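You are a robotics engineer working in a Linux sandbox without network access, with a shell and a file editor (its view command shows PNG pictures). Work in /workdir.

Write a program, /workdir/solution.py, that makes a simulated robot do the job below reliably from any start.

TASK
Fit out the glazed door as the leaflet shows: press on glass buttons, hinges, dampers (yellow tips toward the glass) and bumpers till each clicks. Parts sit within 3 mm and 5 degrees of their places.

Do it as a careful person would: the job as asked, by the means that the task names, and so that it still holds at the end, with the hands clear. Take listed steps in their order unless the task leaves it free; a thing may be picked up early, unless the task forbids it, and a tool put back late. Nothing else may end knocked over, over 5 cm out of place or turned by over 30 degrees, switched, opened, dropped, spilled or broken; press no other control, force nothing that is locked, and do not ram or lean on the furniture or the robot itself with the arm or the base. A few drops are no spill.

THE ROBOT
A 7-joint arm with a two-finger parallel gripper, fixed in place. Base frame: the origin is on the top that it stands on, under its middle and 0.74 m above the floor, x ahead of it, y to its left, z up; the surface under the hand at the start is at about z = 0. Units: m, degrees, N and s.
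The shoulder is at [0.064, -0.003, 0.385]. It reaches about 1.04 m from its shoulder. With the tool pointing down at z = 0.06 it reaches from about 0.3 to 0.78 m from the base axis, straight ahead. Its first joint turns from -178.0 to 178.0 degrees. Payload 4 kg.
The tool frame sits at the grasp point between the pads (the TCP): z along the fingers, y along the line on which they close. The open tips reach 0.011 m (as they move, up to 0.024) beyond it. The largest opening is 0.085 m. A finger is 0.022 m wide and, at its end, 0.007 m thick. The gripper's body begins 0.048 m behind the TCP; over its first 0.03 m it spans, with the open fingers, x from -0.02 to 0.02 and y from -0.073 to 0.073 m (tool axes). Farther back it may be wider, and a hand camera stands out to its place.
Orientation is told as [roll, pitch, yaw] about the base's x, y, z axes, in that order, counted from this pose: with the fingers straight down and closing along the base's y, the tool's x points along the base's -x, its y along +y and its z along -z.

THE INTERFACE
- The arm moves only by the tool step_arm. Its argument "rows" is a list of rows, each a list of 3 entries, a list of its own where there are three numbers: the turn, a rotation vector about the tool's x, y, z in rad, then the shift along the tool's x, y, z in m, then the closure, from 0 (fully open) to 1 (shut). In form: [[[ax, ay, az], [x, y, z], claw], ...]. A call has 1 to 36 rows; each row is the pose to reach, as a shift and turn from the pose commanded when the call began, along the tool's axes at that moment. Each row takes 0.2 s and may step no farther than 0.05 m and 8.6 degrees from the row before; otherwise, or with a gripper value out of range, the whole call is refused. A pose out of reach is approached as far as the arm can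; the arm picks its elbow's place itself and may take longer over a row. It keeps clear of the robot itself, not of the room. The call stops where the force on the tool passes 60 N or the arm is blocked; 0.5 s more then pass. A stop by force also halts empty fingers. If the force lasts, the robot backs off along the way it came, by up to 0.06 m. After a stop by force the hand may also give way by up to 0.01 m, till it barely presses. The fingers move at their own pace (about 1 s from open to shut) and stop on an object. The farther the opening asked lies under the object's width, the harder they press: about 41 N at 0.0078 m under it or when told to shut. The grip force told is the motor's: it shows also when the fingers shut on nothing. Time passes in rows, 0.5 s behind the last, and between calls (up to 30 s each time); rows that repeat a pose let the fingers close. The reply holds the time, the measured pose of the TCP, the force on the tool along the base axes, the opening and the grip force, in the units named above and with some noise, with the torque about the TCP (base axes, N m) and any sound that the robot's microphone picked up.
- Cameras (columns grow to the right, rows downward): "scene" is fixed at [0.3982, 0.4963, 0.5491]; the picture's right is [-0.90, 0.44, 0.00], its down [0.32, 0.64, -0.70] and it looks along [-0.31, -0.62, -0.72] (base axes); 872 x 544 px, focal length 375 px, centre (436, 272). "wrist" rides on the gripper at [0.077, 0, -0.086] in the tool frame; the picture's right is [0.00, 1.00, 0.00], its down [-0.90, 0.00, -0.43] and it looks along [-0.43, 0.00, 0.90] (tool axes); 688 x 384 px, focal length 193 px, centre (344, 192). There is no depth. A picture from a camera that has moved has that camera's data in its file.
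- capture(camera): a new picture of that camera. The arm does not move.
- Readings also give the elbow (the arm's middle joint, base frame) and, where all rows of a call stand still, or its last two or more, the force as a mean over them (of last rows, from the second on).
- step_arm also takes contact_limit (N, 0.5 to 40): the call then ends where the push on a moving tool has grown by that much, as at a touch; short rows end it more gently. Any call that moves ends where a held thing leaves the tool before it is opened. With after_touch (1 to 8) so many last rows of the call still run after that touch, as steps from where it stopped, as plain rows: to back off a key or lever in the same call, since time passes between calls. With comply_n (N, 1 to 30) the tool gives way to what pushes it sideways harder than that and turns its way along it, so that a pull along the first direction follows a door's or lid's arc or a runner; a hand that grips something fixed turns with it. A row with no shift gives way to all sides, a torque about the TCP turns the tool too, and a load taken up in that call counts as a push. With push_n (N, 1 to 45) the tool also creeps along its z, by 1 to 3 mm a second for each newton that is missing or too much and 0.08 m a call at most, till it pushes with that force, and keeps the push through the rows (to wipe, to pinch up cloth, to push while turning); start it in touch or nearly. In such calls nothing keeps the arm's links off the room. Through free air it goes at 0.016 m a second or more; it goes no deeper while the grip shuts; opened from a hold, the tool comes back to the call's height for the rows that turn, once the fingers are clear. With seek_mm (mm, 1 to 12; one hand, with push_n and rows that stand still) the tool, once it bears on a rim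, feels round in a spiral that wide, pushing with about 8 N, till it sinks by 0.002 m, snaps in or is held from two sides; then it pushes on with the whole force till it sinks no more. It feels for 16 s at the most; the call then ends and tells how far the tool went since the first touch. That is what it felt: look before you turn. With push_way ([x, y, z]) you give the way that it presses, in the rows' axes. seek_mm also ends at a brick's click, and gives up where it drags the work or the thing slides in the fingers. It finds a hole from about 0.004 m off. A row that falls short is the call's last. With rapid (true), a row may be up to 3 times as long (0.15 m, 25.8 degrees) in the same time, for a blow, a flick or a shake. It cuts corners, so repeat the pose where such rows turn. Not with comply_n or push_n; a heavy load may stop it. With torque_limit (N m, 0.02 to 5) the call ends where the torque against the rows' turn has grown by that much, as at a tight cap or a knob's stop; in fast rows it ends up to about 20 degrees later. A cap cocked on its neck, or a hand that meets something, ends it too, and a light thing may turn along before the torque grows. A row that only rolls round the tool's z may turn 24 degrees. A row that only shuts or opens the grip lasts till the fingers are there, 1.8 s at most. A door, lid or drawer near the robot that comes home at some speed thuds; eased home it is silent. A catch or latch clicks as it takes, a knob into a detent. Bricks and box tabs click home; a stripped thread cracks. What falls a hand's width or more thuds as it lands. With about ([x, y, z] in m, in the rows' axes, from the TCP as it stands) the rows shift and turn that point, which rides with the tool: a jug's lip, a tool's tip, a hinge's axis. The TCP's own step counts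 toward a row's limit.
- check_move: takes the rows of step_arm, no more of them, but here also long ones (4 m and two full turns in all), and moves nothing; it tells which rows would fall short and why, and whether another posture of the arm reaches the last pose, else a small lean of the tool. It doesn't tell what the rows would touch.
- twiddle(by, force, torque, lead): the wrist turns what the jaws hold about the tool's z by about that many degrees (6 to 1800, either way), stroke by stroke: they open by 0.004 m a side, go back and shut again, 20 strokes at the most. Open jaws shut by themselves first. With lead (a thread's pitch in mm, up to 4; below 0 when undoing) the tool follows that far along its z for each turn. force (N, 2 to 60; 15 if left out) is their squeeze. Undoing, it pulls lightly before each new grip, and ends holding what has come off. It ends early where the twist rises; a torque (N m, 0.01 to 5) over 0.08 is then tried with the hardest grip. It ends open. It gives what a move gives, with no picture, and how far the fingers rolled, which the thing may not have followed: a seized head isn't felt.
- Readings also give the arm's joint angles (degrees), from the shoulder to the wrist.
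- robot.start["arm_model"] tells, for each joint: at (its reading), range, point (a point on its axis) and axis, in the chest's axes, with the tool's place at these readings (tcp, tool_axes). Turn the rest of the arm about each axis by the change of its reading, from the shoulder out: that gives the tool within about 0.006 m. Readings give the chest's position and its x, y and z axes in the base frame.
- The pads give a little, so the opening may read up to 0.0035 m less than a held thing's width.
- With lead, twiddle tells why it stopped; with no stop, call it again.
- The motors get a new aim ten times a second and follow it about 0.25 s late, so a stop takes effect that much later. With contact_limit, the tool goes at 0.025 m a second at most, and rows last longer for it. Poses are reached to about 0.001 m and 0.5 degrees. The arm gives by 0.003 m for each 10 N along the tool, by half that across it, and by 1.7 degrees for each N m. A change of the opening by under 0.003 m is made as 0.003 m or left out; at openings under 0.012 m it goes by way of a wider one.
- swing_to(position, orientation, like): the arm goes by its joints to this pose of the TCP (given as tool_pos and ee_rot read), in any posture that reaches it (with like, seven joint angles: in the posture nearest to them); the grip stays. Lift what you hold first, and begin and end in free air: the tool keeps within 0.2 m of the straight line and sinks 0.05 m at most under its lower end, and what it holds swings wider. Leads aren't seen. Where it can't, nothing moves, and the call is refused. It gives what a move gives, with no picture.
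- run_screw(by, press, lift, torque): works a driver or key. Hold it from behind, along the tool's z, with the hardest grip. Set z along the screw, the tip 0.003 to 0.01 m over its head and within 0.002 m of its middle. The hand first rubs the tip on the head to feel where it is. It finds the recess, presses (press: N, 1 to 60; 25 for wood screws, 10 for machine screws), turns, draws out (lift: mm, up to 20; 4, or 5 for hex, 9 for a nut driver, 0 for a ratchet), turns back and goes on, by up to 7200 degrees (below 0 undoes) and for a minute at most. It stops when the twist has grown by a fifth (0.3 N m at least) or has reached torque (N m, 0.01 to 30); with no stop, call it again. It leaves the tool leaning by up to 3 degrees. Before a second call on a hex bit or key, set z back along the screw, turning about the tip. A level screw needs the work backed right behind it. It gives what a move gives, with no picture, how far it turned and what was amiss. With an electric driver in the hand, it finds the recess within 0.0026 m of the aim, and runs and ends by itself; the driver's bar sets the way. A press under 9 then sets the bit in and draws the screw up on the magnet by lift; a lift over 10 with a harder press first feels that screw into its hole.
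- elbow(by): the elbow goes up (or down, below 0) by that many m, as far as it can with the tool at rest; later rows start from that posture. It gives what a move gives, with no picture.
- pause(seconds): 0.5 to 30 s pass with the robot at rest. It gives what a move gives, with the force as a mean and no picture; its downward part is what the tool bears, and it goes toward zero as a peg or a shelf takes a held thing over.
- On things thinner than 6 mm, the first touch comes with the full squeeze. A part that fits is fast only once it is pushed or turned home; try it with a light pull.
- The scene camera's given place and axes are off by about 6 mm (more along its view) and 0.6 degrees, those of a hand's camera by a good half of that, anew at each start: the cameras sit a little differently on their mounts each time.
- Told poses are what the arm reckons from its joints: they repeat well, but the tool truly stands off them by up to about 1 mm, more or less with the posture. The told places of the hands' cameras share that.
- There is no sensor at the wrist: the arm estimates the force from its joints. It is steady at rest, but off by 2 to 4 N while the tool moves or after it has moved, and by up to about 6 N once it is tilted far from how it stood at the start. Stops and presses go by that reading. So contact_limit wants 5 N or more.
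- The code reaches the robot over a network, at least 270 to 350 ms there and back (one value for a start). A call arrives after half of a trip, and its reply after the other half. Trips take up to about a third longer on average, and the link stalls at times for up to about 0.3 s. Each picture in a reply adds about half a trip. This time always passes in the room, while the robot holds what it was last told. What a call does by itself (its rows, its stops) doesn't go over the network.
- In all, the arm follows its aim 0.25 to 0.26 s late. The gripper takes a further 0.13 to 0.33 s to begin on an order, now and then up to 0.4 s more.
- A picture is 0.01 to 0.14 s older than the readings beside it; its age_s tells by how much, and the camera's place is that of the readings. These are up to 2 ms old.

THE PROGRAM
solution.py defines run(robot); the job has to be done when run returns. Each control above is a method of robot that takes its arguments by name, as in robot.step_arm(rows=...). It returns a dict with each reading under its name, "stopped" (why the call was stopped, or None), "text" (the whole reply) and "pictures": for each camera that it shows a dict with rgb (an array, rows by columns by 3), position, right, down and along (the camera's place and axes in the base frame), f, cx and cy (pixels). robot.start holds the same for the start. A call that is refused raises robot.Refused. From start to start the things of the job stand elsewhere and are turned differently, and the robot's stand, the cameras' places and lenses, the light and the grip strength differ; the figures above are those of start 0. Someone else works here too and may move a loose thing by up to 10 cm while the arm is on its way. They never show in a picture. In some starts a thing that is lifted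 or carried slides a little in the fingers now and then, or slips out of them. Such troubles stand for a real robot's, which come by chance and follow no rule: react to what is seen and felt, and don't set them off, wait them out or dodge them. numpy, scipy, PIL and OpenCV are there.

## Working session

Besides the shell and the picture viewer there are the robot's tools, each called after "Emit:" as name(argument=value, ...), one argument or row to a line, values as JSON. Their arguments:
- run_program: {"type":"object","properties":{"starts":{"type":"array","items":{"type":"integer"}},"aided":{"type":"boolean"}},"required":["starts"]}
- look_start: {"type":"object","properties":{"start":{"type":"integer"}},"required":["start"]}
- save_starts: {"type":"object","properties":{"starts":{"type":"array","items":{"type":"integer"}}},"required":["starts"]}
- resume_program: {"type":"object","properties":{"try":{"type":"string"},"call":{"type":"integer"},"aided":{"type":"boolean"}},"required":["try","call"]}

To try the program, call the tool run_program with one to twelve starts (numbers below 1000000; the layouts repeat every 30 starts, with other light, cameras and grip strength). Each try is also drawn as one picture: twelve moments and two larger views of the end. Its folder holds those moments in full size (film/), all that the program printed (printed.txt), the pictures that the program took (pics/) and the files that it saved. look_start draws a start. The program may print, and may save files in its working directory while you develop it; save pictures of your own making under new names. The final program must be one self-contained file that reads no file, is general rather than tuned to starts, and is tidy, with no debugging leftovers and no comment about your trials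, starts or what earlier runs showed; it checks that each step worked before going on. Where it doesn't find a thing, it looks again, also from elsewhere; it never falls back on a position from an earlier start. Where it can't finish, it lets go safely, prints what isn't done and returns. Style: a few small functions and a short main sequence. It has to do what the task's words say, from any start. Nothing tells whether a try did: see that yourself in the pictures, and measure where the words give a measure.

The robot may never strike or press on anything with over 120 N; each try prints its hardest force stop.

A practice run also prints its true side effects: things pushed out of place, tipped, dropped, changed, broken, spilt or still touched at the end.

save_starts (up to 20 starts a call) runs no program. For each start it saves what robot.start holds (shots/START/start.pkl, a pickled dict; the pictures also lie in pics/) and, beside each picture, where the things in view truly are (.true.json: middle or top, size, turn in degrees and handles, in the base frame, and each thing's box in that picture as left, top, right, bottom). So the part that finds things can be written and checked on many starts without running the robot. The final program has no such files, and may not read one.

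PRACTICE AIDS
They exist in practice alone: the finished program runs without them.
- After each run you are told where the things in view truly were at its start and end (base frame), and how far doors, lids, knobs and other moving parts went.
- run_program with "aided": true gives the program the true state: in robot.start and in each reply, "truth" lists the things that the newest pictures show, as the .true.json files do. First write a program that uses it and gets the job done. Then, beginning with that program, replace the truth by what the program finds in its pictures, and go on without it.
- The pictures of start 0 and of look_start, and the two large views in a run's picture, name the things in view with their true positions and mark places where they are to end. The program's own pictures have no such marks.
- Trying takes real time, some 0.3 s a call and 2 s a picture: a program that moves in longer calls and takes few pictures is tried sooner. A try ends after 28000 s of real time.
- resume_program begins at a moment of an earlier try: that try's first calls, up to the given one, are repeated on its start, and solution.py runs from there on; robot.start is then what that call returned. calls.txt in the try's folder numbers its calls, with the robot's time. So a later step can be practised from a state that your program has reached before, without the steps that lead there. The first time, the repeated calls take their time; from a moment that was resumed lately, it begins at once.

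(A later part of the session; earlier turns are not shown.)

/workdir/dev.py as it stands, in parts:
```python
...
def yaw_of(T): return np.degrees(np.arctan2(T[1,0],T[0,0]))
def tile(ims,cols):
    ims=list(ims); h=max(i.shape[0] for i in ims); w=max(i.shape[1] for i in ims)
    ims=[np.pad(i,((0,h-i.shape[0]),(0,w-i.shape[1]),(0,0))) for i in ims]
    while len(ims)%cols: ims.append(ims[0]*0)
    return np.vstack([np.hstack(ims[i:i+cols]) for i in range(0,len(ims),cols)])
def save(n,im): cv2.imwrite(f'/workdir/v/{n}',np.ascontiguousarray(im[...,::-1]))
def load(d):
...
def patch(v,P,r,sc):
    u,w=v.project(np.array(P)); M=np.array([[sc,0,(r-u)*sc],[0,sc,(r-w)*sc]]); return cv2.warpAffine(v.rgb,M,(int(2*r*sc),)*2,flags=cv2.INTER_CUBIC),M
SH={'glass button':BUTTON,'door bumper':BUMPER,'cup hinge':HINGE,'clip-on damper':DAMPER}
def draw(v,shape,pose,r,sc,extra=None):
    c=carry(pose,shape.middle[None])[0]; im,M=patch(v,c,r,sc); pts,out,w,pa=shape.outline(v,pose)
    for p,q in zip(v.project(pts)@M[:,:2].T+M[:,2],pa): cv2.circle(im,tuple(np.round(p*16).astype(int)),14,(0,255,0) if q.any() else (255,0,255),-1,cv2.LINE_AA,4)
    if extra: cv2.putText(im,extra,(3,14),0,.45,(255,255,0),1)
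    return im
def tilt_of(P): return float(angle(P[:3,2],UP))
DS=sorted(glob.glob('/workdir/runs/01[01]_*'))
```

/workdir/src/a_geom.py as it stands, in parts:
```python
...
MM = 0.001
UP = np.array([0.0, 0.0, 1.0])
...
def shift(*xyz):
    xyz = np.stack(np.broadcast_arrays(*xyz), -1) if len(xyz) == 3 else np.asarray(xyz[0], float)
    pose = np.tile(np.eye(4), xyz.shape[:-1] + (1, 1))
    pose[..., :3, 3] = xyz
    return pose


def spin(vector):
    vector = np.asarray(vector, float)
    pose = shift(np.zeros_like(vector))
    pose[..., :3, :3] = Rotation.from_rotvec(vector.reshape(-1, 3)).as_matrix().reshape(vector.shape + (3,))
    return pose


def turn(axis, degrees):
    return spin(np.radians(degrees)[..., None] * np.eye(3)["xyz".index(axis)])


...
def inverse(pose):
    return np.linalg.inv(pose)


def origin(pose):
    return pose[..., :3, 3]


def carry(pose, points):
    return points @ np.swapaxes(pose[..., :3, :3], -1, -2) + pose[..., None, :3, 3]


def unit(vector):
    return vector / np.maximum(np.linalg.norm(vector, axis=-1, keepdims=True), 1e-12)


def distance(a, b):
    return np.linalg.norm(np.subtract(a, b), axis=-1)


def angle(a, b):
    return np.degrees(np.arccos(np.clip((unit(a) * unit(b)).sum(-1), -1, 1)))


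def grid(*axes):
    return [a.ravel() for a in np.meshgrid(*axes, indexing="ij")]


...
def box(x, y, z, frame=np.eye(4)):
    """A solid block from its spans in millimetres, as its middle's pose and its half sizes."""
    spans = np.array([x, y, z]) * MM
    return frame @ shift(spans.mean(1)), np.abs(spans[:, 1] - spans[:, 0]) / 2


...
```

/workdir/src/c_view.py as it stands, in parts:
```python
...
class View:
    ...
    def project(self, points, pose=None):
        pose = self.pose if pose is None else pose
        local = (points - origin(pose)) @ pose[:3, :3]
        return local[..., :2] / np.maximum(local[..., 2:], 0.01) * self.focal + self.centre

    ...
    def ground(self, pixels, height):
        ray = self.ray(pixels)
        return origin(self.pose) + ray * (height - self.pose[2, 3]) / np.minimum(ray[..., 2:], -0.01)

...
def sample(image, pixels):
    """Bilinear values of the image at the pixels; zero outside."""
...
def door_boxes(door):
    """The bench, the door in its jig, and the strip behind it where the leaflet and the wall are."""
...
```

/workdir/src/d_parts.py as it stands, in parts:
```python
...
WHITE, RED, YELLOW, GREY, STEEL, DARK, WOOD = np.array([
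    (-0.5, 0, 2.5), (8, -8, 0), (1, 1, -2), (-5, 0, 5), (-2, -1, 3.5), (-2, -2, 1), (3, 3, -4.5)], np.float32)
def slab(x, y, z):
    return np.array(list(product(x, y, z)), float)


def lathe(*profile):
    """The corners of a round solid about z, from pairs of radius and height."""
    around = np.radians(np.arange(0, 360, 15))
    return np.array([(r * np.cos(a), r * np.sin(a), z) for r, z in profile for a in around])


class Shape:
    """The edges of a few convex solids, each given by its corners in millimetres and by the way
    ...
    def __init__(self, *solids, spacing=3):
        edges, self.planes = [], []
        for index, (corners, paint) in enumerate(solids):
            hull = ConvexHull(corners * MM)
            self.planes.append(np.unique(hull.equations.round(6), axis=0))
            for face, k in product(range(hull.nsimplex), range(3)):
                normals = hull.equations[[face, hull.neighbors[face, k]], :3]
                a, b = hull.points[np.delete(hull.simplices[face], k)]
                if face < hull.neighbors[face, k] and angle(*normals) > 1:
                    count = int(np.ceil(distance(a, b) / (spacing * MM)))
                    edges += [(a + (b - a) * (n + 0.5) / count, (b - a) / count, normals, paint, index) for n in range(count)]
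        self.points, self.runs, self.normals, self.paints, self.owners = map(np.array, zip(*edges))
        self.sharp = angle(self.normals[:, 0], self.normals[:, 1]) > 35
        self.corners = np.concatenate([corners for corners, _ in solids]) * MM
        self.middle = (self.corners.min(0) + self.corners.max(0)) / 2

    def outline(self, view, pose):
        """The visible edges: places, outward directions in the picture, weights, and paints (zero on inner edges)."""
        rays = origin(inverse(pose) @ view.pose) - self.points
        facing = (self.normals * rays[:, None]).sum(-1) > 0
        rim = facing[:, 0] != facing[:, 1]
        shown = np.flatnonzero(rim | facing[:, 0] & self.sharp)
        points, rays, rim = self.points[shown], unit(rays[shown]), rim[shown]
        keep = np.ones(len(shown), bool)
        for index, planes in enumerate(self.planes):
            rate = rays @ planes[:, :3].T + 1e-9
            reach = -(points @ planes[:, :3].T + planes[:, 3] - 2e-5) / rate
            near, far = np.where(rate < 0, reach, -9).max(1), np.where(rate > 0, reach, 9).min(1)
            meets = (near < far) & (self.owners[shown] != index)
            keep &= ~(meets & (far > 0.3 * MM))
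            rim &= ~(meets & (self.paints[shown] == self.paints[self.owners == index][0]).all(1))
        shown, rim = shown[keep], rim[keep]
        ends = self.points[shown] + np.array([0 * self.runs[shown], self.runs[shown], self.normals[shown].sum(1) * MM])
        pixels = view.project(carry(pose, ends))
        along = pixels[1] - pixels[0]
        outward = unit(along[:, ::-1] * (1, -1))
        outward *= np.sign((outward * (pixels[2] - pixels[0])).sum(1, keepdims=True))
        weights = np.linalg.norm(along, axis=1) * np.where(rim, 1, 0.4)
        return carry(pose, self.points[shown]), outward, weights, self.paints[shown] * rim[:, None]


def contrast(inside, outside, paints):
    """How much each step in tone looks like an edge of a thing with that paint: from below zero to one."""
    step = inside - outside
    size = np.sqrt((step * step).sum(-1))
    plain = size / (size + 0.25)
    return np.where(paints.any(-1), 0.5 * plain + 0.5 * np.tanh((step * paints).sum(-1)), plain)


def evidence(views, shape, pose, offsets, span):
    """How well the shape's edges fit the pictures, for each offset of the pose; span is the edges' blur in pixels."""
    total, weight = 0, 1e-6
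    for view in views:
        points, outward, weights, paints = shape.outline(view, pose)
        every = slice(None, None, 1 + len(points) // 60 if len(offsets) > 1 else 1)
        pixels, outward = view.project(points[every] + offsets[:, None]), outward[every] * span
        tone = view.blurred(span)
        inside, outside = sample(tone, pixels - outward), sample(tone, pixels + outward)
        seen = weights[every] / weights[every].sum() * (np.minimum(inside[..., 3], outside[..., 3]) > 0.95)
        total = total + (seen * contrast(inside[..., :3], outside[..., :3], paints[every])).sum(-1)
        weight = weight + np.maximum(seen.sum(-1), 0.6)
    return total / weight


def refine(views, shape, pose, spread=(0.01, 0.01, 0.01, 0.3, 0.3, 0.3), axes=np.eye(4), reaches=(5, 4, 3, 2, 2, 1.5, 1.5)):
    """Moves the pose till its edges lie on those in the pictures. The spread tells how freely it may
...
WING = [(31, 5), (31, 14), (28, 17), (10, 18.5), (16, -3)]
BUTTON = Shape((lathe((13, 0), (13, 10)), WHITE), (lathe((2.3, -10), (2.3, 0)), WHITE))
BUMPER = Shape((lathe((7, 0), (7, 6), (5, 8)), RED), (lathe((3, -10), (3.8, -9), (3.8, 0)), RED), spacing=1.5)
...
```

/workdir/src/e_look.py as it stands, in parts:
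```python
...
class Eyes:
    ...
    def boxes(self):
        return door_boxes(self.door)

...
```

View /workdir/v/a.png

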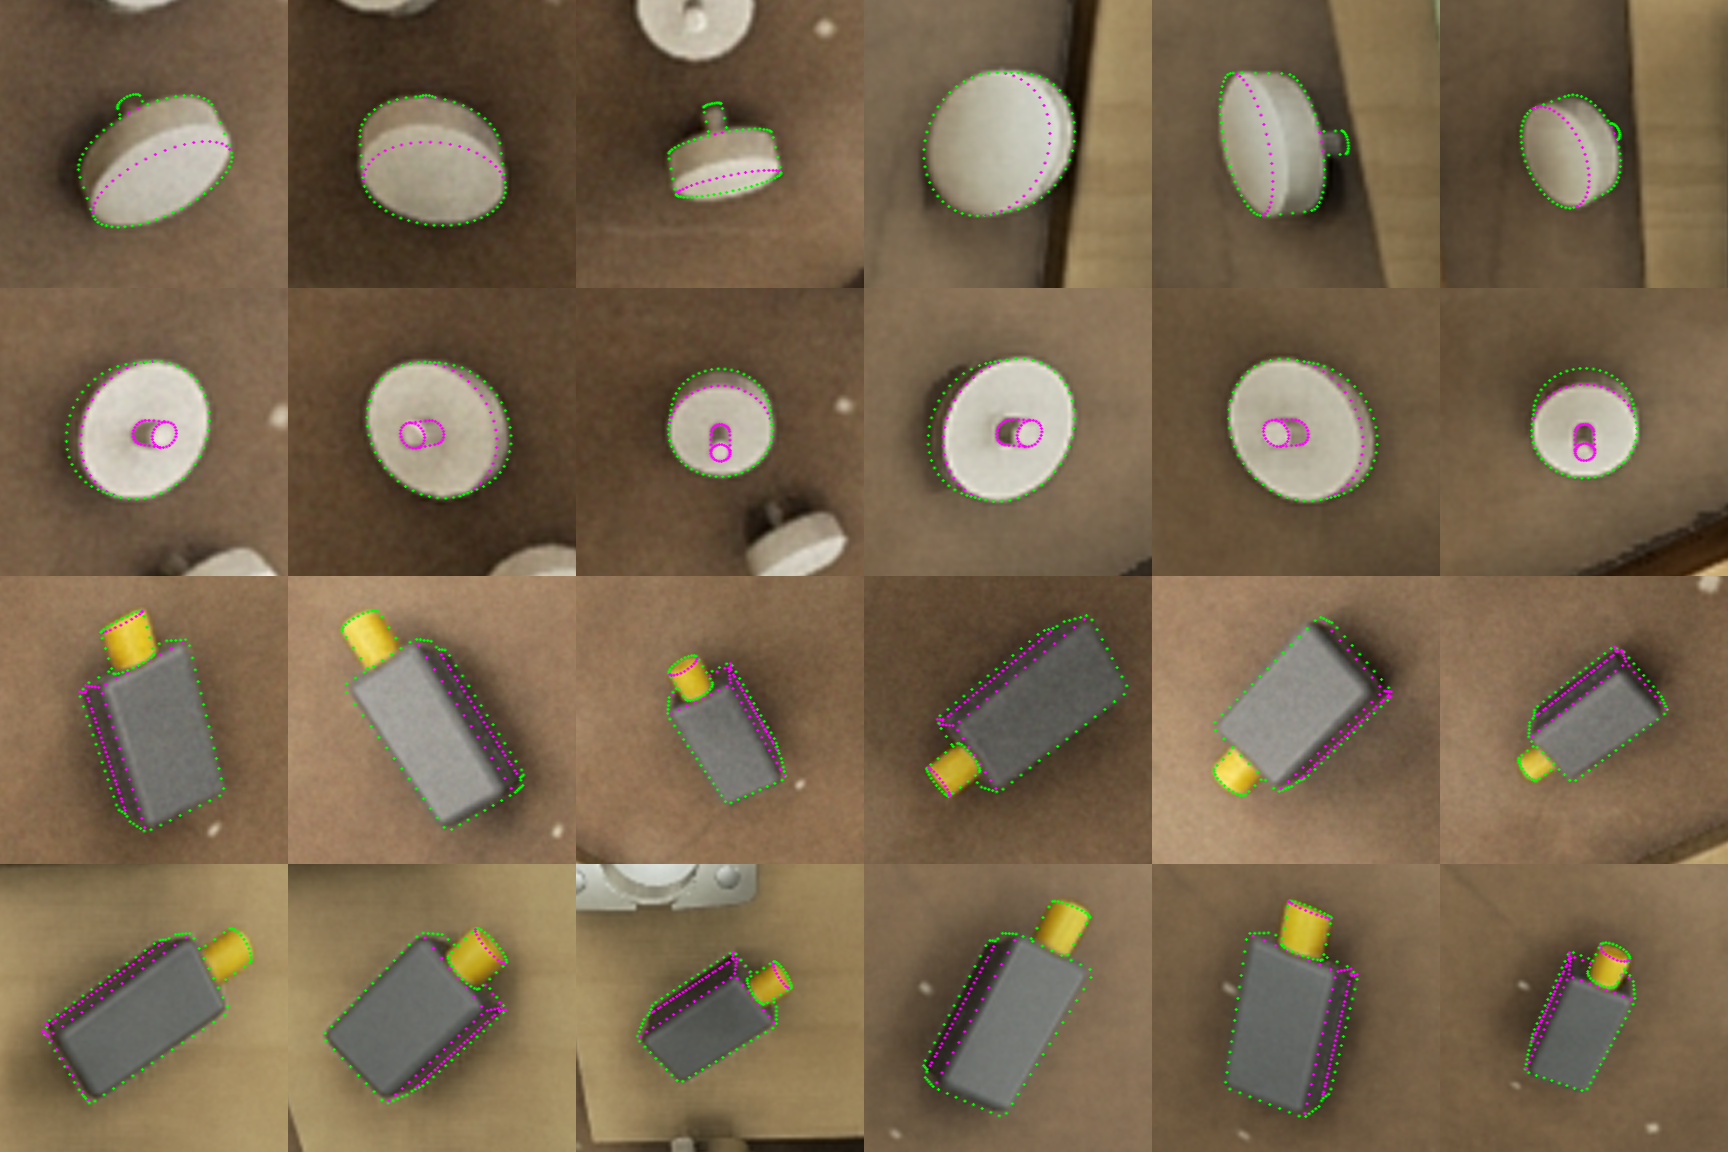

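```bash
cd /workdir; cat > t.py <<'E'
from dev import *
F=pickle.load(open('fits.pkl','rb')); name=sys.argv[1]
def rounded(x,y,z,r):
    return np.concatenate([slab(*[(a+r*(k!=i),b-r*(k!=i)) for i,(a,b) in enumerate((x,y,z))]) for k in range(3)])
MK={'glass button':(lambda p:Shape((lathe((13,0),(13,p[0]),(p[1],10)),WHITE),(lathe((p[2],-10),(p[2],0)),WHITE)),[7,10.5,2.3]),
'door bumper':(lambda p:Shape((lathe((7,0),(7,p[0]),(p[1],p[2])),RED),(lathe((p[3]-.8,p[2]-18),(p[3],p[2]-17),(p[3],0)),RED),spacing=1.5),[6,5,8,3.8]),
'clip-on damper':(lambda p:Shape((rounded((-p[0],p[0]),(-20,20),(0,p[7]),p[1]),GREY),(slab((-p[2],p[2]),(-p[3],p[3]),(-7,0)),GREY),(carry(turn('x',-90.),lathe((p[4],20),(p[4],p[5]-.6),(p[4]-.6,p[5])))+(0,0,p[6]),YELLOW)),[11,1.2,11,18,5,30,6.5,13])}
mk,p0=MK[name]
data=[]
for d in DS:
    D=load(d)
    for dd,t,p,*_ in F:
        if dd==d and t['name']==name and (name!='glass button' or t.get('tilt',0)>0 or len(data)%4==0 or np.random.rand()<.3):
            vs=[g[1] for g in D['groups'] if g[0]==t][0]
            p=p.copy()
            if t.get('tilt',0) in(0,180):
                ax=np.cross(p[:3,2],UP*np.cos(np.radians(t.get('tilt',0)))); p[:3,:3]=spin(ax)[:3,:3]@p[:3,:3]
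            data.append([t,vs,p])
    del D
def score(p,keep=False):
    sh=mk(p); s=[]; E=[]
    for e in data:
        t,vs,P=e; P=P.copy(); P[2,3]+=t['centre'][2]-0.0007-carry(P,sh.middle[None])[0,2]
        flat=t.get('tilt',0) in (0,180)
        P=refine(vs,sh,P,spread=(.01,.01,2e-5,)+((1e-5,1e-5,.3) if flat else (.3,.3,.3)),reaches=(2.5,1.5,1.5))
        s.append(evidence(vs,sh,P,np.zeros((1,3)),0.8)[0])
        if keep:
            e[2]=P; Q=refine(vs,sh,P); E.append([*((carry(Q,sh.middle[None])[0]-t['centre'])*1e3),tilt_of(Q)-t.get('tilt',0)])
    if keep: print(np.round(p,2),np.mean(s).round(4),np.mean(E,0).round(2),np.std(E,0).round(2),flush=True)
    return np.mean(s)
p=np.array(p0,float); score(p,True); best=score(p,True)
for st in (.8,.4,.2):
    for i in range(len(p)):
        for sg in (1,-1):
            ok=False
            while True:
                q=p.copy(); q[i]+=sg*st
                if q[i]<0.1: break
                s=score(q)
                if s>best: best,p,ok=s,q,True
                else: break
            if ok: break
    best=score(p,True)
E
(python t.py 'glass button'; python t.py 'door bumper') > o1.txt 2>&1 & python t.py 'clip-on damper' > o2.txt 2>&1; wait; cat o1.txt o2.txt
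```

```text
[ 7.  10.5  2.3] 0.6602 [0.08 0.37 0.23 2.43] [0.6  0.36 0.66 1.94]
[ 7.  10.5  2.3] 0.6601 [0.08 0.36 0.23 2.39] [0.6  0.37 0.66 1.91]
[8.6 9.7 1.5] 0.7726 [ 0.12  0.46 -1.01  2.67] [0.64 0.42 0.4  1.99]
[ 8.2 10.1  1.5] 0.7761 [ 0.11  0.43 -0.73  2.39] [0.62 0.4  0.38 1.86]
[8.  9.9 1.5] 0.7764 [ 0.11  0.4  -0.59  2.16] [0.61 0.39 0.4  1.74]
[6.  5.  8.  3.8] 0.6681 [ 0.19  0.15 -0.6  -1.13] [0.54 0.55 0.33 1.05]
[6.  5.  8.  3.8] 0.6681 [ 0.19  0.15 -0.6  -1.15] [0.54 0.55 0.33 1.01]
[6.  4.2 8.8 3.8] 0.6823 [ 0.18  0.13 -0.52  0.03] [0.54 0.44 0.3  0.75]
[6.4 4.2 8.8 3.8] 0.6842 [ 0.19  0.14 -0.54 -0.37] [0.53 0.45 0.3  0.6 ]
[6.4 4.2 8.8 3.8] 0.6839 [ 0.18  0.14 -0.54 -0.39] [0.53 0.45 0.3  0.6 ]
[11.   1.2 11.  18.   5.  30.   6.5 13. ] 0.518 [ 0.08  0.1  -1.8   2.19] [0.66 0.56 0.5  2.02]
[11.   1.2 11.  18.   5.  30.   6.5 13. ] 0.5187 [ 0.08  0.11 -1.8   2.23] [0.66 0.57 0.5  2.03]
[11.   1.2 10.2 16.4  5.  30.   9.7 12.2] 0.5403 [ 0.08  0.18 -1.19  1.91] [0.62 0.55 0.4  1.8 ]
[11.   0.8 10.2 16.4  5.  29.6  9.7 11.8] 0.5412 [ 0.09  0.14 -1.1   1.93] [0.64 0.55 0.45 1.72]
[10.8  0.6 10.2 16.4  5.  29.8  9.1 11.6] 0.5443 [ 0.07  0.14 -1.1   2.09] [0.68 0.57 0.44 1.69]
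```

```bash
cd /workdir; python - <<'E'
p='/workdir/src/d_parts.py'; s=open(p).read()
a=s.index('    def outline'); b=s.index('def evidence')
s=s[:a]+'''    def outline(self, view, pose):
        """The visible edges: their places, outward directions in the picture, weights, and expected steps in tone."""
        rays = origin(inverse(pose) @ view.pose) - self.points
        facing = (self.normals * rays[:, None]).sum(-1) > 0
        shown = np.flatnonzero((facing[:, 0] != facing[:, 1]) | facing[:, 0] & self.sharp)
        points, rays, paints = self.points[shown], unit(rays[shown]), self.paints[shown]
        keep, alone = np.ones((2, len(shown)), bool)
        for index, planes in enumerate(self.planes):
            rate = rays @ planes[:, :3].T + 1e-9
            reach = -(points @ planes[:, :3].T + planes[:, 3] - 2e-5) / rate
            near, far = np.where(rate < 0, reach, -9).max(1), np.where(rate > 0, reach, 9).min(1)
            meets = (near < far) & (self.owners[shown] != index)
            keep &= ~(meets & (far > 0.3 * MM))
            alone &= ~(meets & (paints == self.paints[self.owners == index][0]).all(1))
        shown, alone = shown[keep], alone[keep]
        points, normals, facing = self.points[shown], self.normals[shown], facing[shown]
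        crease = facing.all(1, keepdims=True)
        across = normals[:, 1] + np.where(crease, -1, 1) * normals[:, 0]
        pixels = view.project(carry(pose, np.array([points, points + self.runs[shown], points + across * MM])))
        along = pixels[1] - pixels[0]
        outward = unit(along[:, ::-1] * (1, -1))
        outward *= np.sign((outward * (pixels[2] - pixels[0])).sum(1, keepdims=True))
        light = np.clip(normals @ pose[2, :3], 0, 1) * facing
        shading = light[:, :1] - light[:, 1:]
        weights = np.linalg.norm(along, axis=1) * (0.3 + np.abs(shading[:, 0]))
        return carry(pose, points), outward, weights, np.where(crease, 1.5 * shading, self.paints[shown] * alone[:, None])


def contrast(inside, outside, paints):
    """How much each step in tone looks like the expected edge: from below zero to one."""
    step = inside - outside
    size = np.sqrt((step * step).sum(-1))
    return 0.5 * size / (size + 0.25) + 0.5 * np.tanh((step * paints).sum(-1))


'''+s[b:]
s=s.replace("angle(self.normals[:, 0], self.normals[:, 1]) > 35","angle(self.normals[:, 0], self.normals[:, 1]) > 48")
s=s.replace("lathe((13, 0), (13, 10))","lathe((13, 0), (13, 7.5), (10, 10))")
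open(p,'w').write(s)
E
sed -i "s/\[7,10.5,2.3\]/[7.5,10,2.3]/; s/\[6,5,8,3.8\]/[6,4.5,8,3.8]/; s/\[11,1.2,11,18,5,30,6.5,13\]/[11,.4,10.4,17,5,30,8,12.5]/" t.py
python - <<'E'
s=open('/workdir/t.py').read()
s=s.replace("""    return np.concatenate([slab(*[(a+r*(k!=i),b-r*(k!=i)) for i,(a,b) in enumerate((x,y,z))]) for k in range(3)])""","""    return slab(x,(y[0]+r,y[1]-r),z)""")
open('/workdir/t.py','w').write(s)
E
(python t.py 'glass button'; python t.py 'door bumper') > o1.txt 2>&1 & python t.py 'clip-on damper' > o2.txt 2>&1; wait; cat o1.txt o2.txt; cp t.py shapeopt.py
```

```text
[ 7.5 10.   2.3] 0.7871 [ 0.02  0.37 -0.4   1.71] [0.65 0.38 0.44 1.6 ]
[ 7.5 10.   2.3] 0.787 [ 0.02  0.37 -0.4   1.73] [0.65 0.38 0.44 1.61]
[8.3 0.4 0.7] 0.8039 [ 0.02  0.4  -1.08  1.71] [0.65 0.4  0.39 1.75]
[7.9 0.8 0.3] 0.8064 [ 0.02  0.38 -0.73  1.68] [0.65 0.38 0.4  1.76]
[8.1 1.  0.3] 0.8065 [ 0.02  0.39 -0.91  1.7 ] [0.65 0.39 0.39 1.76]
[6.  4.5 8.  3.8] 0.5461 [ 0.2   0.15 -0.55 -4.33] [0.54 0.51 0.38 1.04]
[6.  4.5 8.  3.8] 0.5459 [ 0.2   0.15 -0.55 -4.33] [0.54 0.51 0.39 1.1 ]
[5.2 4.5 8.8 3.8] 0.5897 [ 0.2   0.14 -0.53 -0.92] [0.53 0.45 0.32 0.81]
[5.6 4.5 8.8 3.8] 0.5919 [ 0.2   0.14 -0.54 -0.75] [0.53 0.45 0.31 0.77]
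[5.6 4.5 9.  3.8] 0.5927 [ 0.19  0.14 -0.53  0.04] [0.53 0.45 0.32 0.83]
[11.   0.4 10.4 17.   5.  30.   8.  12.5] 0.5358 [ 0.13  0.12 -2.31  4.41] [0.79 0.65 0.52 3.2 ]
[11.   0.4 10.4 17.   5.  30.   8.  12.5] 0.5355 [ 0.13  0.12 -2.31  4.41] [0.78 0.65 0.52 3.19]
[11.   1.2  4.8 13.8  5.  30.   9.6 12.5] 0.5757 [ 0.13  0.31 -1.43  5.84] [0.85 0.75 0.59 4.2 ]
[10.2  1.2  4.8 12.6  4.6 29.6  9.2 12.1] 0.6035 [-0.03  0.29 -0.67  1.52] [0.68 0.68 0.44 2.31]
[10.4  1.2  4.2 12.6  4.6 29.6  8.6 11.9] 0.6052 [ 0.01  0.28 -0.83  1.78] [0.71 0.66 0.43 2.76]
```

```bash
cd /workdir; cat > t.py <<'E'
from dev import *
ims=[]
for d in DS[2:8]:
    D=load(d); T={}
    for e in D['log']:
        for t in e['truth']: T[t['name']]=t
    for n,sz in(('hinge board',(.24,.3)),('peg block',(.2,.24))):
        t=T.get(n) or [v for k,v in T.items() if 'block' in k][0]
        fr=shift(t['centre'][0],t['centre'][1],0.024 if 'board' in n else .018)@turn('z',t['yaw'])
        v=min(D['survey'],key=lambda v:np.linalg.norm(v.project(origin(fr))-v.centre))
        ims.append(v.flat(v.rgb,fr,(.28,.3),.001))
        if d==DS[2]: print(t)
save('a.png',tile(ims,6))
E
python t.py
```

```text
{'name': 'hinge board', 'centre': [0.106, 0.297, 0.012], 'size': [0.15, 0.22, 0.024], 'yaw': -45.0, 'tilt': 0, 'foot_top_z': [0.0, 0.024]}
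{'name': 'peg block', 'centre': [0.573, -0.17, 0.009], 'size': [0.11, 0.16, 0.018], 'yaw': -45.0, 'tilt': 0, 'foot_top_z': [0.0, 0.018]}
```

View /workdir/v/a.png

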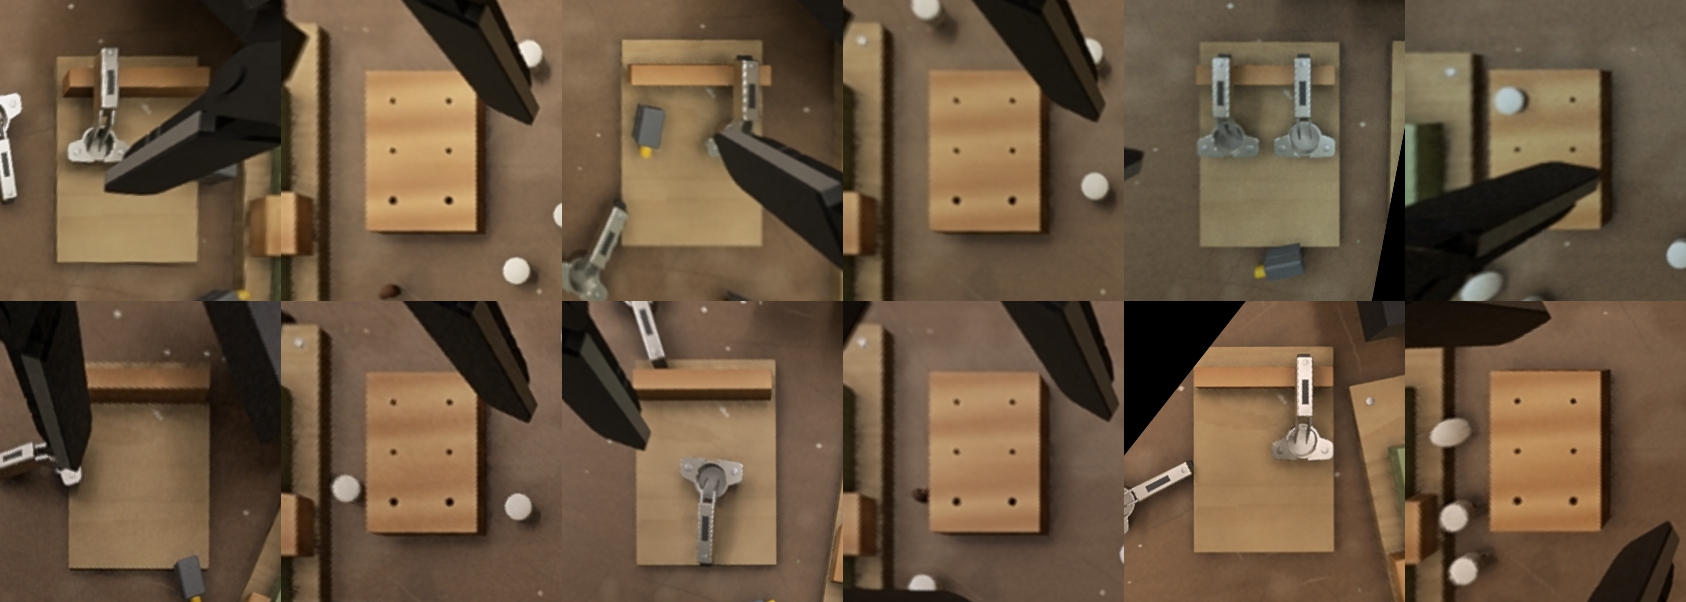

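```bash
cd /workdir; python - <<'E'
p='/workdir/src/d_parts.py'; s=open(p).read()
a=s.index('WING = ')
s=s[:a]+'''Kind = namedtuple("Kind", "name shape round rests mark trust")
Part = namedtuple("Part", "kind pose score")


def rests(*pairs):
    return np.array([turn("x", pitch) @ turn("y", roll) for pitch, roll in pairs])


WING = [(31, 5), (31, 14), (28, 17), (10, 18.5), (16, -3)]
BUTTON = Kind("glass button", Shape((lathe((13, 0), (13, 8), (10, 10)), WHITE), (lathe((2.3, -10), (2.3, 0)), WHITE)),
              True, rests((0, 0), (44, 0), (90, 0), (180, 0)), (WHITE, 0.012, (0, 0, 8)), 0.6)
BUMPER = Kind("bumper", Shape((lathe((7, 0), (7, 5.6), (4.5, 8.8)), RED), (lathe((3, -9.2), (3.8, -8.2), (3.8, 0)), RED), spacing=1.5),
              True, rests((0, 0), (71, 0), (90, 0), (180, 0)), (RED, 0.007, (0, 0, 1)), 0.45)
DAMPER = Kind("damper", Shape((slab((-10.5, 10.5), (-19, 19), (0, 12)), GREY), (slab((-10.3, 10.3), (-17, 17), (-7, 0)), GREY),
                              (carry(turn("x", -90), lathe((4.7, 19), (4.7, 29.6))) + (0, 0, 8), YELLOW)),
              False, rests((0, 0), (18, 0), (-18, 0), (0, 90), (0, -90), (90, 0), (0, 180)), (YELLOW, 0.005, (0, 25, 8)), 0.45)
HINGE = Kind("hinge", Shape((lathe((17.4, -12), (17.4, 1)), STEEL), (slab((-8, 8), (-80.5, -24.5), (4, 18)), STEEL),
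                            (slab((-3.5, 3.5), (-59.3, -36.3), (18, 18.05)), DARK),
                            *[(np.array([(side * x, y, z) for x, y in WING for z in (0, 1.5)]), STEEL) for side in (-1, 1)]),
             False, rests((0, 0), (13, 0), (25, 0)), (STEEL, 0.016, (0, 4, 0)), 0.35)
PEG_BLOCK = Shape((slab((-55, 55), (-80, 80), (0, 18)), WOOD), spacing=8)
HINGE_BOARD = Shape((slab((-75, 75), (-110, 110), (0, 8)), WOOD), (slab((-70, 70), (-85, -65), (8, 24)), RED), spacing=8)


# ---------------------------------------------------------------- finding things

def floor_height(points, boxes):
    """The height of the highest low box under each point."""
    height = np.zeros(points.shape[:-1])
    for pose, half in boxes:
        top = pose[2, 3] + half[2]
        if top < 0.045:
            over = (np.abs((points - origin(pose)) @ pose[:3, :2]) < half[:2]).all(-1)
            height = np.maximum(height, top * over)
    return height


def views_of(views, point, count):
    """The views that show the point best."""
    around = point + np.array([(0.02, 0, 0), (-0.02, 0, 0), (0, 0.02, 0), (0, -0.02, 0), (0, 0, 0)])
    rank = [(1 - sample(view.free, view.project(around)).mean() + distance(origin(view.pose), point), k)
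            for k, view in enumerate(views) if sample(view.free, view.project(point)) > 0.5]
    return [views[k] for _, k in sorted(rank)[:count]]


def seeds(view, kind, boxes):
    """Places in the view that stand out from their surroundings in the colour and size of the kind's mark."""
    paint, radius, _ = kind.mark
    cell, level = radius / 3, shift(*view.ground(view.centre, 0.015))
    layers = view.flat(np.dstack([view.tone @ paint, view.free]), level, (0.7, 0.7), cell)
    blurred, seen = cv2.split(cv2.GaussianBlur(layers, (0, 0), 1.3))
    ring = [np.roll(np.where(seen > 0.98, blurred, np.nan), np.round([7 * np.cos(a), 7 * np.sin(a)]).astype(int), (0, 1))
            for a in np.radians(np.arange(0, 360, 30))]
    ring = np.sort(np.nan_to_num(ring, nan=-9), 0)
    strength = (blurred - ring[-3 if kind is not HINGE else -5]) * (seen > 0.98) * (ring[3] > -9)
    rows, columns = np.nonzero((strength > 0.25) & (strength == ndimage.maximum_filter(strength, 7)))
    pixels = view.project(carry(level, (np.c_[columns, rows, 0 * rows] - (len(seen) // 2, len(seen) // 2, 0)) * cell))
    places = view.ground(pixels, 0.012 + floor_height(view.ground(pixels, 0.025), boxes)[:, None])
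    return [(value, place) for value, place in zip(strength[rows, columns], places)
            if distance(place, origin(view.pose)) < 0.42]


def best_fit(views, shape, guesses, offsets, span, tries, spread):
    """The pose, from the guesses and their offsets on, in which the shape fits the views best, and its score."""
    scores = np.array([evidence(views, shape, guess, offsets, span) for guess in guesses])
    found = []
    for k in np.argsort(-scores.max(1))[:tries]:
        pose = refine(views, shape, shift(offsets[scores[k].argmax()]) @ guesses[k], spread)
        found.append((evidence(views, shape, pose, np.zeros((1, 3)), 1.2)[0], pose))
    return max(found, key=lambda entry: entry[0])[::-1]


def fit_part(views, kind, place, boxes, close):
    """The part of that kind whose mark is near the place; close views give all six freedoms."""
    yaws = turn("z", np.arange(0, 360, 30 if kind.round else 15))
    turned = np.concatenate([rest[None] if kind.round and abs(rest[2, 2]) > 0.99 else yaws @ rest for rest in kind.rests])
    guesses = shift(place) @ turned @ shift(-np.array(kind.mark[2]) * MM)
    lowest = carry(guesses, kind.shape.corners)[..., 2].min(1)
    floor = floor_height(place, boxes)
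    guesses[:, 2, 3] += floor - lowest
    reach, count = (0.022, 9) if kind is HINGE else (0.007, 5)
    heights = {0, -floor / 2 - 0.001} if floor else {0, 0.005 * close}
    offsets = np.stack(grid(*[np.linspace(-reach, reach, count)] * 2, list(heights)), -1)
    spread = (0.01, 0.01, 0.01, 0.3, 0.3, 0.3) if close else (0.01, 0.01, 0.0005, 0.02, 0.02, 0.3)
    return Part(kind, *best_fit(views, kind.shape, guesses, offsets, 3 if close else 2, 6 if close else 3, spread))


def middle(part):
    return origin(part.pose @ shift(part.kind.shape.middle))


def mark(part):
    return origin(part.pose @ shift(np.array(part.kind.mark[2]) * MM))


def find_parts(views, kind, boxes, most):
    """The likely parts of that kind in the views, the surest first."""
    tried, parts = [], []
    for _, place in sorted((seed for view in views for seed in seeds(view, kind, boxes)), key=lambda seed: -seed[0]):
        showing = views_of(views, place, 2)
        if len(tried) < most and showing and all(distance(place[:2], other[:2]) > 1.6 * kind.mark[1] + 0.006 for other in tried):
            tried.append(place)
            parts.append(fit_part(showing, kind, place, boxes, False))
    parts.sort(key=lambda part: -part.score)
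    return [part for k, part in enumerate(parts)
            if all(distance(middle(part), middle(other)) > 2 * kind.mark[1] for other in parts[:k])]


def find_board(views, shape, near):
    """The pose and the score of a board that lies near the given pose."""
    offsets = np.stack(grid(*[np.arange(-0.11, 0.111, 0.0055)] * 2, [0]), -1)
    views = [view for view in views if distance(origin(view.pose)[:2], origin(near)[:2]) < 0.3]
    return best_fit(views, shape, near @ turn("z", np.arange(-32, 33, 4)), offsets, 4, 4, (0.01, 0.01, 1e-5, 1e-5, 1e-5, 0.3))
'''
open(p,'w').write(s)
p='/workdir/dev.py'; s=open(p).read()
s=s.replace("SH={'glass button':BUTTON,'door bumper':BUMPER,'cup hinge':HINGE,'clip-on damper':DAMPER}","KD={'glass button':BUTTON,'door bumper':BUMPER,'cup hinge':HINGE,'clip-on damper':DAMPER}\nSH={k:v.shape for k,v in KD.items()}\nnp.set_printoptions(precision=3,suppress=True,linewidth=200)")
s+='''
def alltruth(D):
    T={}
    for e in D['log']:
        for t in e['truth']: T[(t['name'],tuple(t['centre']))]=t
    return list(T.values())
'''
open(p,'w').write(s)
E
cat > t.py <<'E'
from dev import *
for d in DS[int(sys.argv[1])::2]:
    D=load(d); T=alltruth(D); door=D['door']; bench=door@shift(0,0,-door[2,3]); boxes=door_boxes(door); V=D['survey']; o=d[-7:]; t0=time.time()
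    for n,sh,near in(('hinge board',HINGE_BOARD,(-.335,-.075,0)),('peg block',PEG_BLOCK,(.325,-.075,0))):
        p,s=find_board(V,sh,bench@shift(near)); t=[t for t in T if t['name']==n][0]
        o+=f" | {s:.2f} {distance(origin(p)[:2],t['centre'][:2])*1e3:.0f}mm {yaw_of(p)-t['yaw']:.0f}"
        if sh is PEG_BLOCK: boxes.append(box((-55,55),(-80,80),(0,18),p))
        else: boxes.append(box((-75,75),(-110,110),(0,8),p))
    print(o,round(time.time()-t0))
    for n,k in KD.items():
        t0=time.time(); P=find_parts(V,k,boxes,12); tt=[t for t in T if t['name']==n]; o=''
        for p in P[:len(tt)+3]:
            e=min(distance(middle(p),t['centre']) for t in tt)*1e3
            o+=f' {p.score:.2f}'+(f'({e:.0f})' if e<30 else 'x')
        print('   ',n[-6:],o,'MISS' if any(min([distance(middle(p),t['centre']) for p in P[:len(tt)]]+[9])>.012 for t in tt) else '',round(time.time()-t0),'s')
E
export OMP_NUM_THREADS=1; python t.py 0 > o1.txt 2>&1 & python t.py 1 > o2.txt 2>&1; wait; cat o1.txt o2.txt
```

```text
start35 | 0.50 1mm 0 | 0.76 1mm -0 3
    button  0.90(1) 0.89(0) 0.78(1) 0.78(1) 0.58x 0.56x 0.56x  1 s
    bumper  0.57x 0.56(0) 0.54x 0.53(5) 0.44x MISS 2 s
     hinge  0.61(0) 0.59(1) 0.32x 0.30x 0.28x  5 s
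    damper  0.69(1) 0.68(1) 0.45x 0.36x 0.36x  6 s
start30 | 0.65 1mm -0 | 0.73 1mm -0 2
    button  0.88(1) 0.88(1) 0.87(2) 0.83(2) 0.60x 0.60x 0.57x  2 s
    bumper  0.59(1) 0.57(1) 0.51x 0.44x 0.42x  2 s
     hinge  0.63(2) 0.61(2) 0.32x 0.30x 0.25x  5 s
    damper  0.72(1) 0.63(3) 0.43x 0.43x 0.40x  5 s
start34 | 0.48 0mm -0 | 0.77 2mm -0 3
    button  0.88(2) 0.87(1) 0.82(2) 0.75(1) 0.56x 0.50x 0.50x  2 s
    bumper  0.65x 0.60(1) 0.57(1) 0.46x 0.43x MISS 2 s
     hinge  0.58(1) 0.57(4) 0.33x 0.32x 0.29x  5 s
    damper  0.65(3) 0.57(4) 0.40x 0.40x 0.36x  5 s
start39 | 0.58 1mm -0 | 0.78 0mm 0 3
    button  0.89(1) 0.89(1) 0.88(1) 0.85(1) 0.66x 0.62x 0.43x  2 s
    bumper  0.67x 0.60(0) 0.49(4) 0.44x 0.40x MISS 2 s
     hinge  0.61(2) 0.48(4) 0.32x 0.30x 0.25x  5 s
    damper  0.69(1) 0.69(1) 0.45x 0.43x 0.42x  5 s
start45 | 0.45 1mm -0 | 0.75 1mm -0 3
    button  0.90(0) 0.89(0) 0.85(1) 0.51x 0.49x 0.46x 0.36x MISS 2 s
    bumper  0.61(1) 0.55(1) 0.48x 0.43x 0.40x  2 s
     hinge  0.56(4) 0.28x 0.26x 0.25x 0.24x MISS 6 s
    damper  0.74(1) 0.73(1) 0.41x 0.36x 0.30x  7 s
start53 | 0.52 1mm 0 | 0.75 1mm 0 2
    button  0.87(1) 0.86(1) 0.85(1) 0.85(1) 0.52x 0.47x 0.46x  2 s
    bumper  0.56(2) 0.53(1) 0.49x 0.46x 0.43x  2 s
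     hinge  0.49(1) 0.31(14) 0.31x 0.29x 0.25x MISS 6 s
    damper  0.70(2) 0.63(2) 0.49x 0.47x 0.40x  6 s
start56 | 0.53 2mm -0 | 0.71 1mm 0 3
    button  0.87(1) 0.86(0) 0.84(1) 0.58x 0.53x 0.53x 0.53x MISS 2 s
    bumper  0.59(1) 0.52(4) 0.46x 0.40x 0.39(27)  2 s
     hinge  0.59(2) 0.54(2) 0.34x 0.33x 0.26x  6 s
    damper  0.70(1) 0.62(4) 0.46x 0.36x 0.35x  6 s
start47 | 0.59 2mm 0 | 0.76 0mm 0 3
    button  0.89(0) 0.88(1) 0.87(1) 0.80(1) 0.56x 0.49x 0.49x  1 s
    bumper  0.56(1) 0.53(1) 0.52x 0.47x 0.47x  2 s
     hinge  0.57(4) 0.32x 0.30x 0.30x 0.30x MISS 6 s
    damper  0.70(1) 0.59(1) 0.48x 0.47x 0.43x  6 s
start32 | 0.60 1mm 0 | 0.76 1mm -0 3
    button  0.88(0) 0.88(1) 0.85(1) 0.77(1) 0.64x 0.58x 0.56x  1 s
    bumper  0.60(1) 0.54(0) 0.51x 0.48x 0.43x  1 s
     hinge  0.57(2) 0.56(2) 0.26x 0.26x 0.25x  4 s
    damper  0.68(1) 0.66(1) 0.48x 0.47x 0.42x  7 s
start36 | 0.65 1mm 0 | 0.75 1mm 0 3
    button  0.89(1) 0.88(0) 0.88(1) 0.85(0) 0.50x 0.46x 0.44x  1 s
    bumper  0.66(1) 0.62(2) 0.54x 0.50x 0.46x  2 s
     hinge  0.54(1) 0.44(6) 0.41x 0.37x 0.30x  5 s
    damper  0.71(2) 0.68(4) 0.42x 0.41x 0.40x  6 s
start43 | 0.65 1mm -0 | 0.78 0mm 0 3
    button  0.91(1) 0.90(1) 0.89(1) 0.79(1) 0.60x 0.51x 0.48x  2 s
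    bumper  0.64(0) 0.49x 0.45x 0.41x 0.41x MISS 2 s
     hinge  0.64(1) 0.37x 0.33x 0.28x 0.26x MISS 6 s
    damper  0.73(1) 0.69(1) 0.54x 0.42x 0.42x  5 s
start49 | 0.50 0mm 0 | 0.72 1mm -1 3
    button  0.88(2) 0.88(1) 0.87(1) 0.65x 0.59x 0.56x 0.55(9) MISS 2 s
    bumper  0.71x 0.69(1) 0.58(1) 0.51x 0.43x MISS 1 s
     hinge  0.62(2) 0.30x 0.29x 0.29x 0.26x MISS 6 s
    damper  0.71(1) 0.66(1) 0.58x 0.45x 0.43x  5 s
start54 | 0.42 1mm 0 | 0.70 1mm 0 3
    button  0.89(1) 0.88(1) 0.88(1) 0.83(2) 0.53x 0.50x 0.48x  2 s
    bumper  0.62x 0.57(1) 0.53(1) 0.52x 0.46x MISS 2 s
     hinge  0.58(2) 0.55(1) 0.30x 0.30x 0.29x  5 s
    damper  0.68(1) 0.60(1) 0.49x 0.46x 0.43x  6 s
start58 | 0.41 1mm -0 | 0.75 1mm 1 3
    button  0.87(1) 0.80(2) 0.74(1) 0.73(1) 0.59x 0.57x 0.52x  2 s
    bumper  0.62(1) 0.58(1) 0.51x 0.46x 0.45x  2 s
     hinge  0.50(1) 0.44(1) 0.32x 0.28x 0.22x  5 s
    damper  0.69(2) 0.67(1) 0.45x 0.45x 0.38x  7 s
```

```bash
cd /workdir; cat > t.py <<'E'
from dev import *
ims=[]
def setup(s):
    D=load([d for d in DS if d.endswith(str(s))][0]); T=alltruth(D); door=D['door']; boxes=door_boxes(door)
    for t in T:
        if t['name']=='peg block': boxes.append(box((-55,55),(-80,80),(0,18),shift(*t['centre'][:2],0)@turn('z',t['yaw'])))
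        if t['name']=='hinge board': boxes.append(box((-75,75),(-110,110),(0,8),shift(*t['centre'][:2],0)@turn('z',t['yaw'])))
    return D,T,boxes
def lab(im,s): cv2.putText(im,s,(3,14),0,.45,(255,255,0),1); return im
for s,n in((45,'glass button'),(56,'glass button'),(49,'glass button'),(43,'door bumper'),(45,'cup hinge'),(53,'cup hinge'),(47,'cup hinge'),(43,'cup hinge'),(49,'cup hinge')):
    D,T,boxes=setup(s); V=D['survey']; k=KD[n]; P=find_parts(V,k,boxes,12); S=sorted((x for v in V for x in seeds(v,k,boxes)),key=lambda x:-x[0])
    for t in T:
        if t['name']==n and not any(distance(middle(p),t['centre'])<.008 for p in P[:4]):
            c=np.array(t['centre']); vs=views_of(V,c,2); m=c
            if k is HINGE: m=c+turn('z',t['yaw'])[:3,1]*.036
            print(s,n,t['centre'],t['tilt'],carry(inverse(D['door']),c[None]),len(vs),[(i,round(float(x[0]),2),round(distance(x[1][:2],m[:2])*1e3)) for i,x in enumerate(S) if distance(x[1][:2],m[:2])<.03],len(S))
            ims+=[lab(patch(v,c,56,2)[0],f'{s} {n}') for v in vs]
for s in (35,34,39,49,54):
    D,T,boxes=setup(s); V=D['survey']; p=find_parts(V,BUMPER,boxes,12)[0]
    ims+=[draw(v,BUMPER.shape,p.pose,28,4,f'{s} false') for v in views_of(V,middle(p),2)]
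save('a.png',tile(ims,8))
E
python t.py
```

```text
45 glass button [0.514, -0.483, 0.01] 0 [[ 0.282  0.204 -0.024]] 2 [] 99
56 glass button [0.063, -0.173, 0.01] 0 [[ 0.273 -0.298 -0.023]] 0 [] 125
49 glass button [0.406, -0.45, 0.018] 5 [[ 0.35   0.047 -0.015]] 2 [(2, 2.29, 17), (3, 2.28, 2), (4, 2.28, 10), (9, 1.98, 12)] 112
43 door bumper [0.545, -0.237, 0.007] 90 [[ 0.238  0.185 -0.026]] 2 [(16, 1.42, 8)] 114
45 cup hinge [0.191, 0.274, 0.011] 13 [[-0.474 -0.119 -0.023]] 2 [(22, 0.95, 5), (30, 0.74, 9)] 79
53 cup hinge [0.018, 0.303, 0.023] 0 [[-0.352 -0.131 -0.01 ]] 2 [(18, 0.96, 15), (19, 0.94, 16)] 76
47 cup hinge [0.105, 0.433, 0.014] 29 [[-0.332  0.021 -0.019]] 2 [(23, 0.7, 15), (24, 0.63, 19), (31, 0.55, 21), (33, 0.53, 17)] 58
43 cup hinge [0.212, 0.446, 0.011] 13 [[-0.445 -0.148 -0.022]] 2 [(24, 0.9, 9), (25, 0.88, 23), (29, 0.78, 11)] 82
49 cup hinge [0.392, 0.174, 0.017] 20 [[-0.274  0.033 -0.016]] 2 [(41, 0.69, 21), (42, 0.68, 10), (43, 0.67, 9)] 80
```

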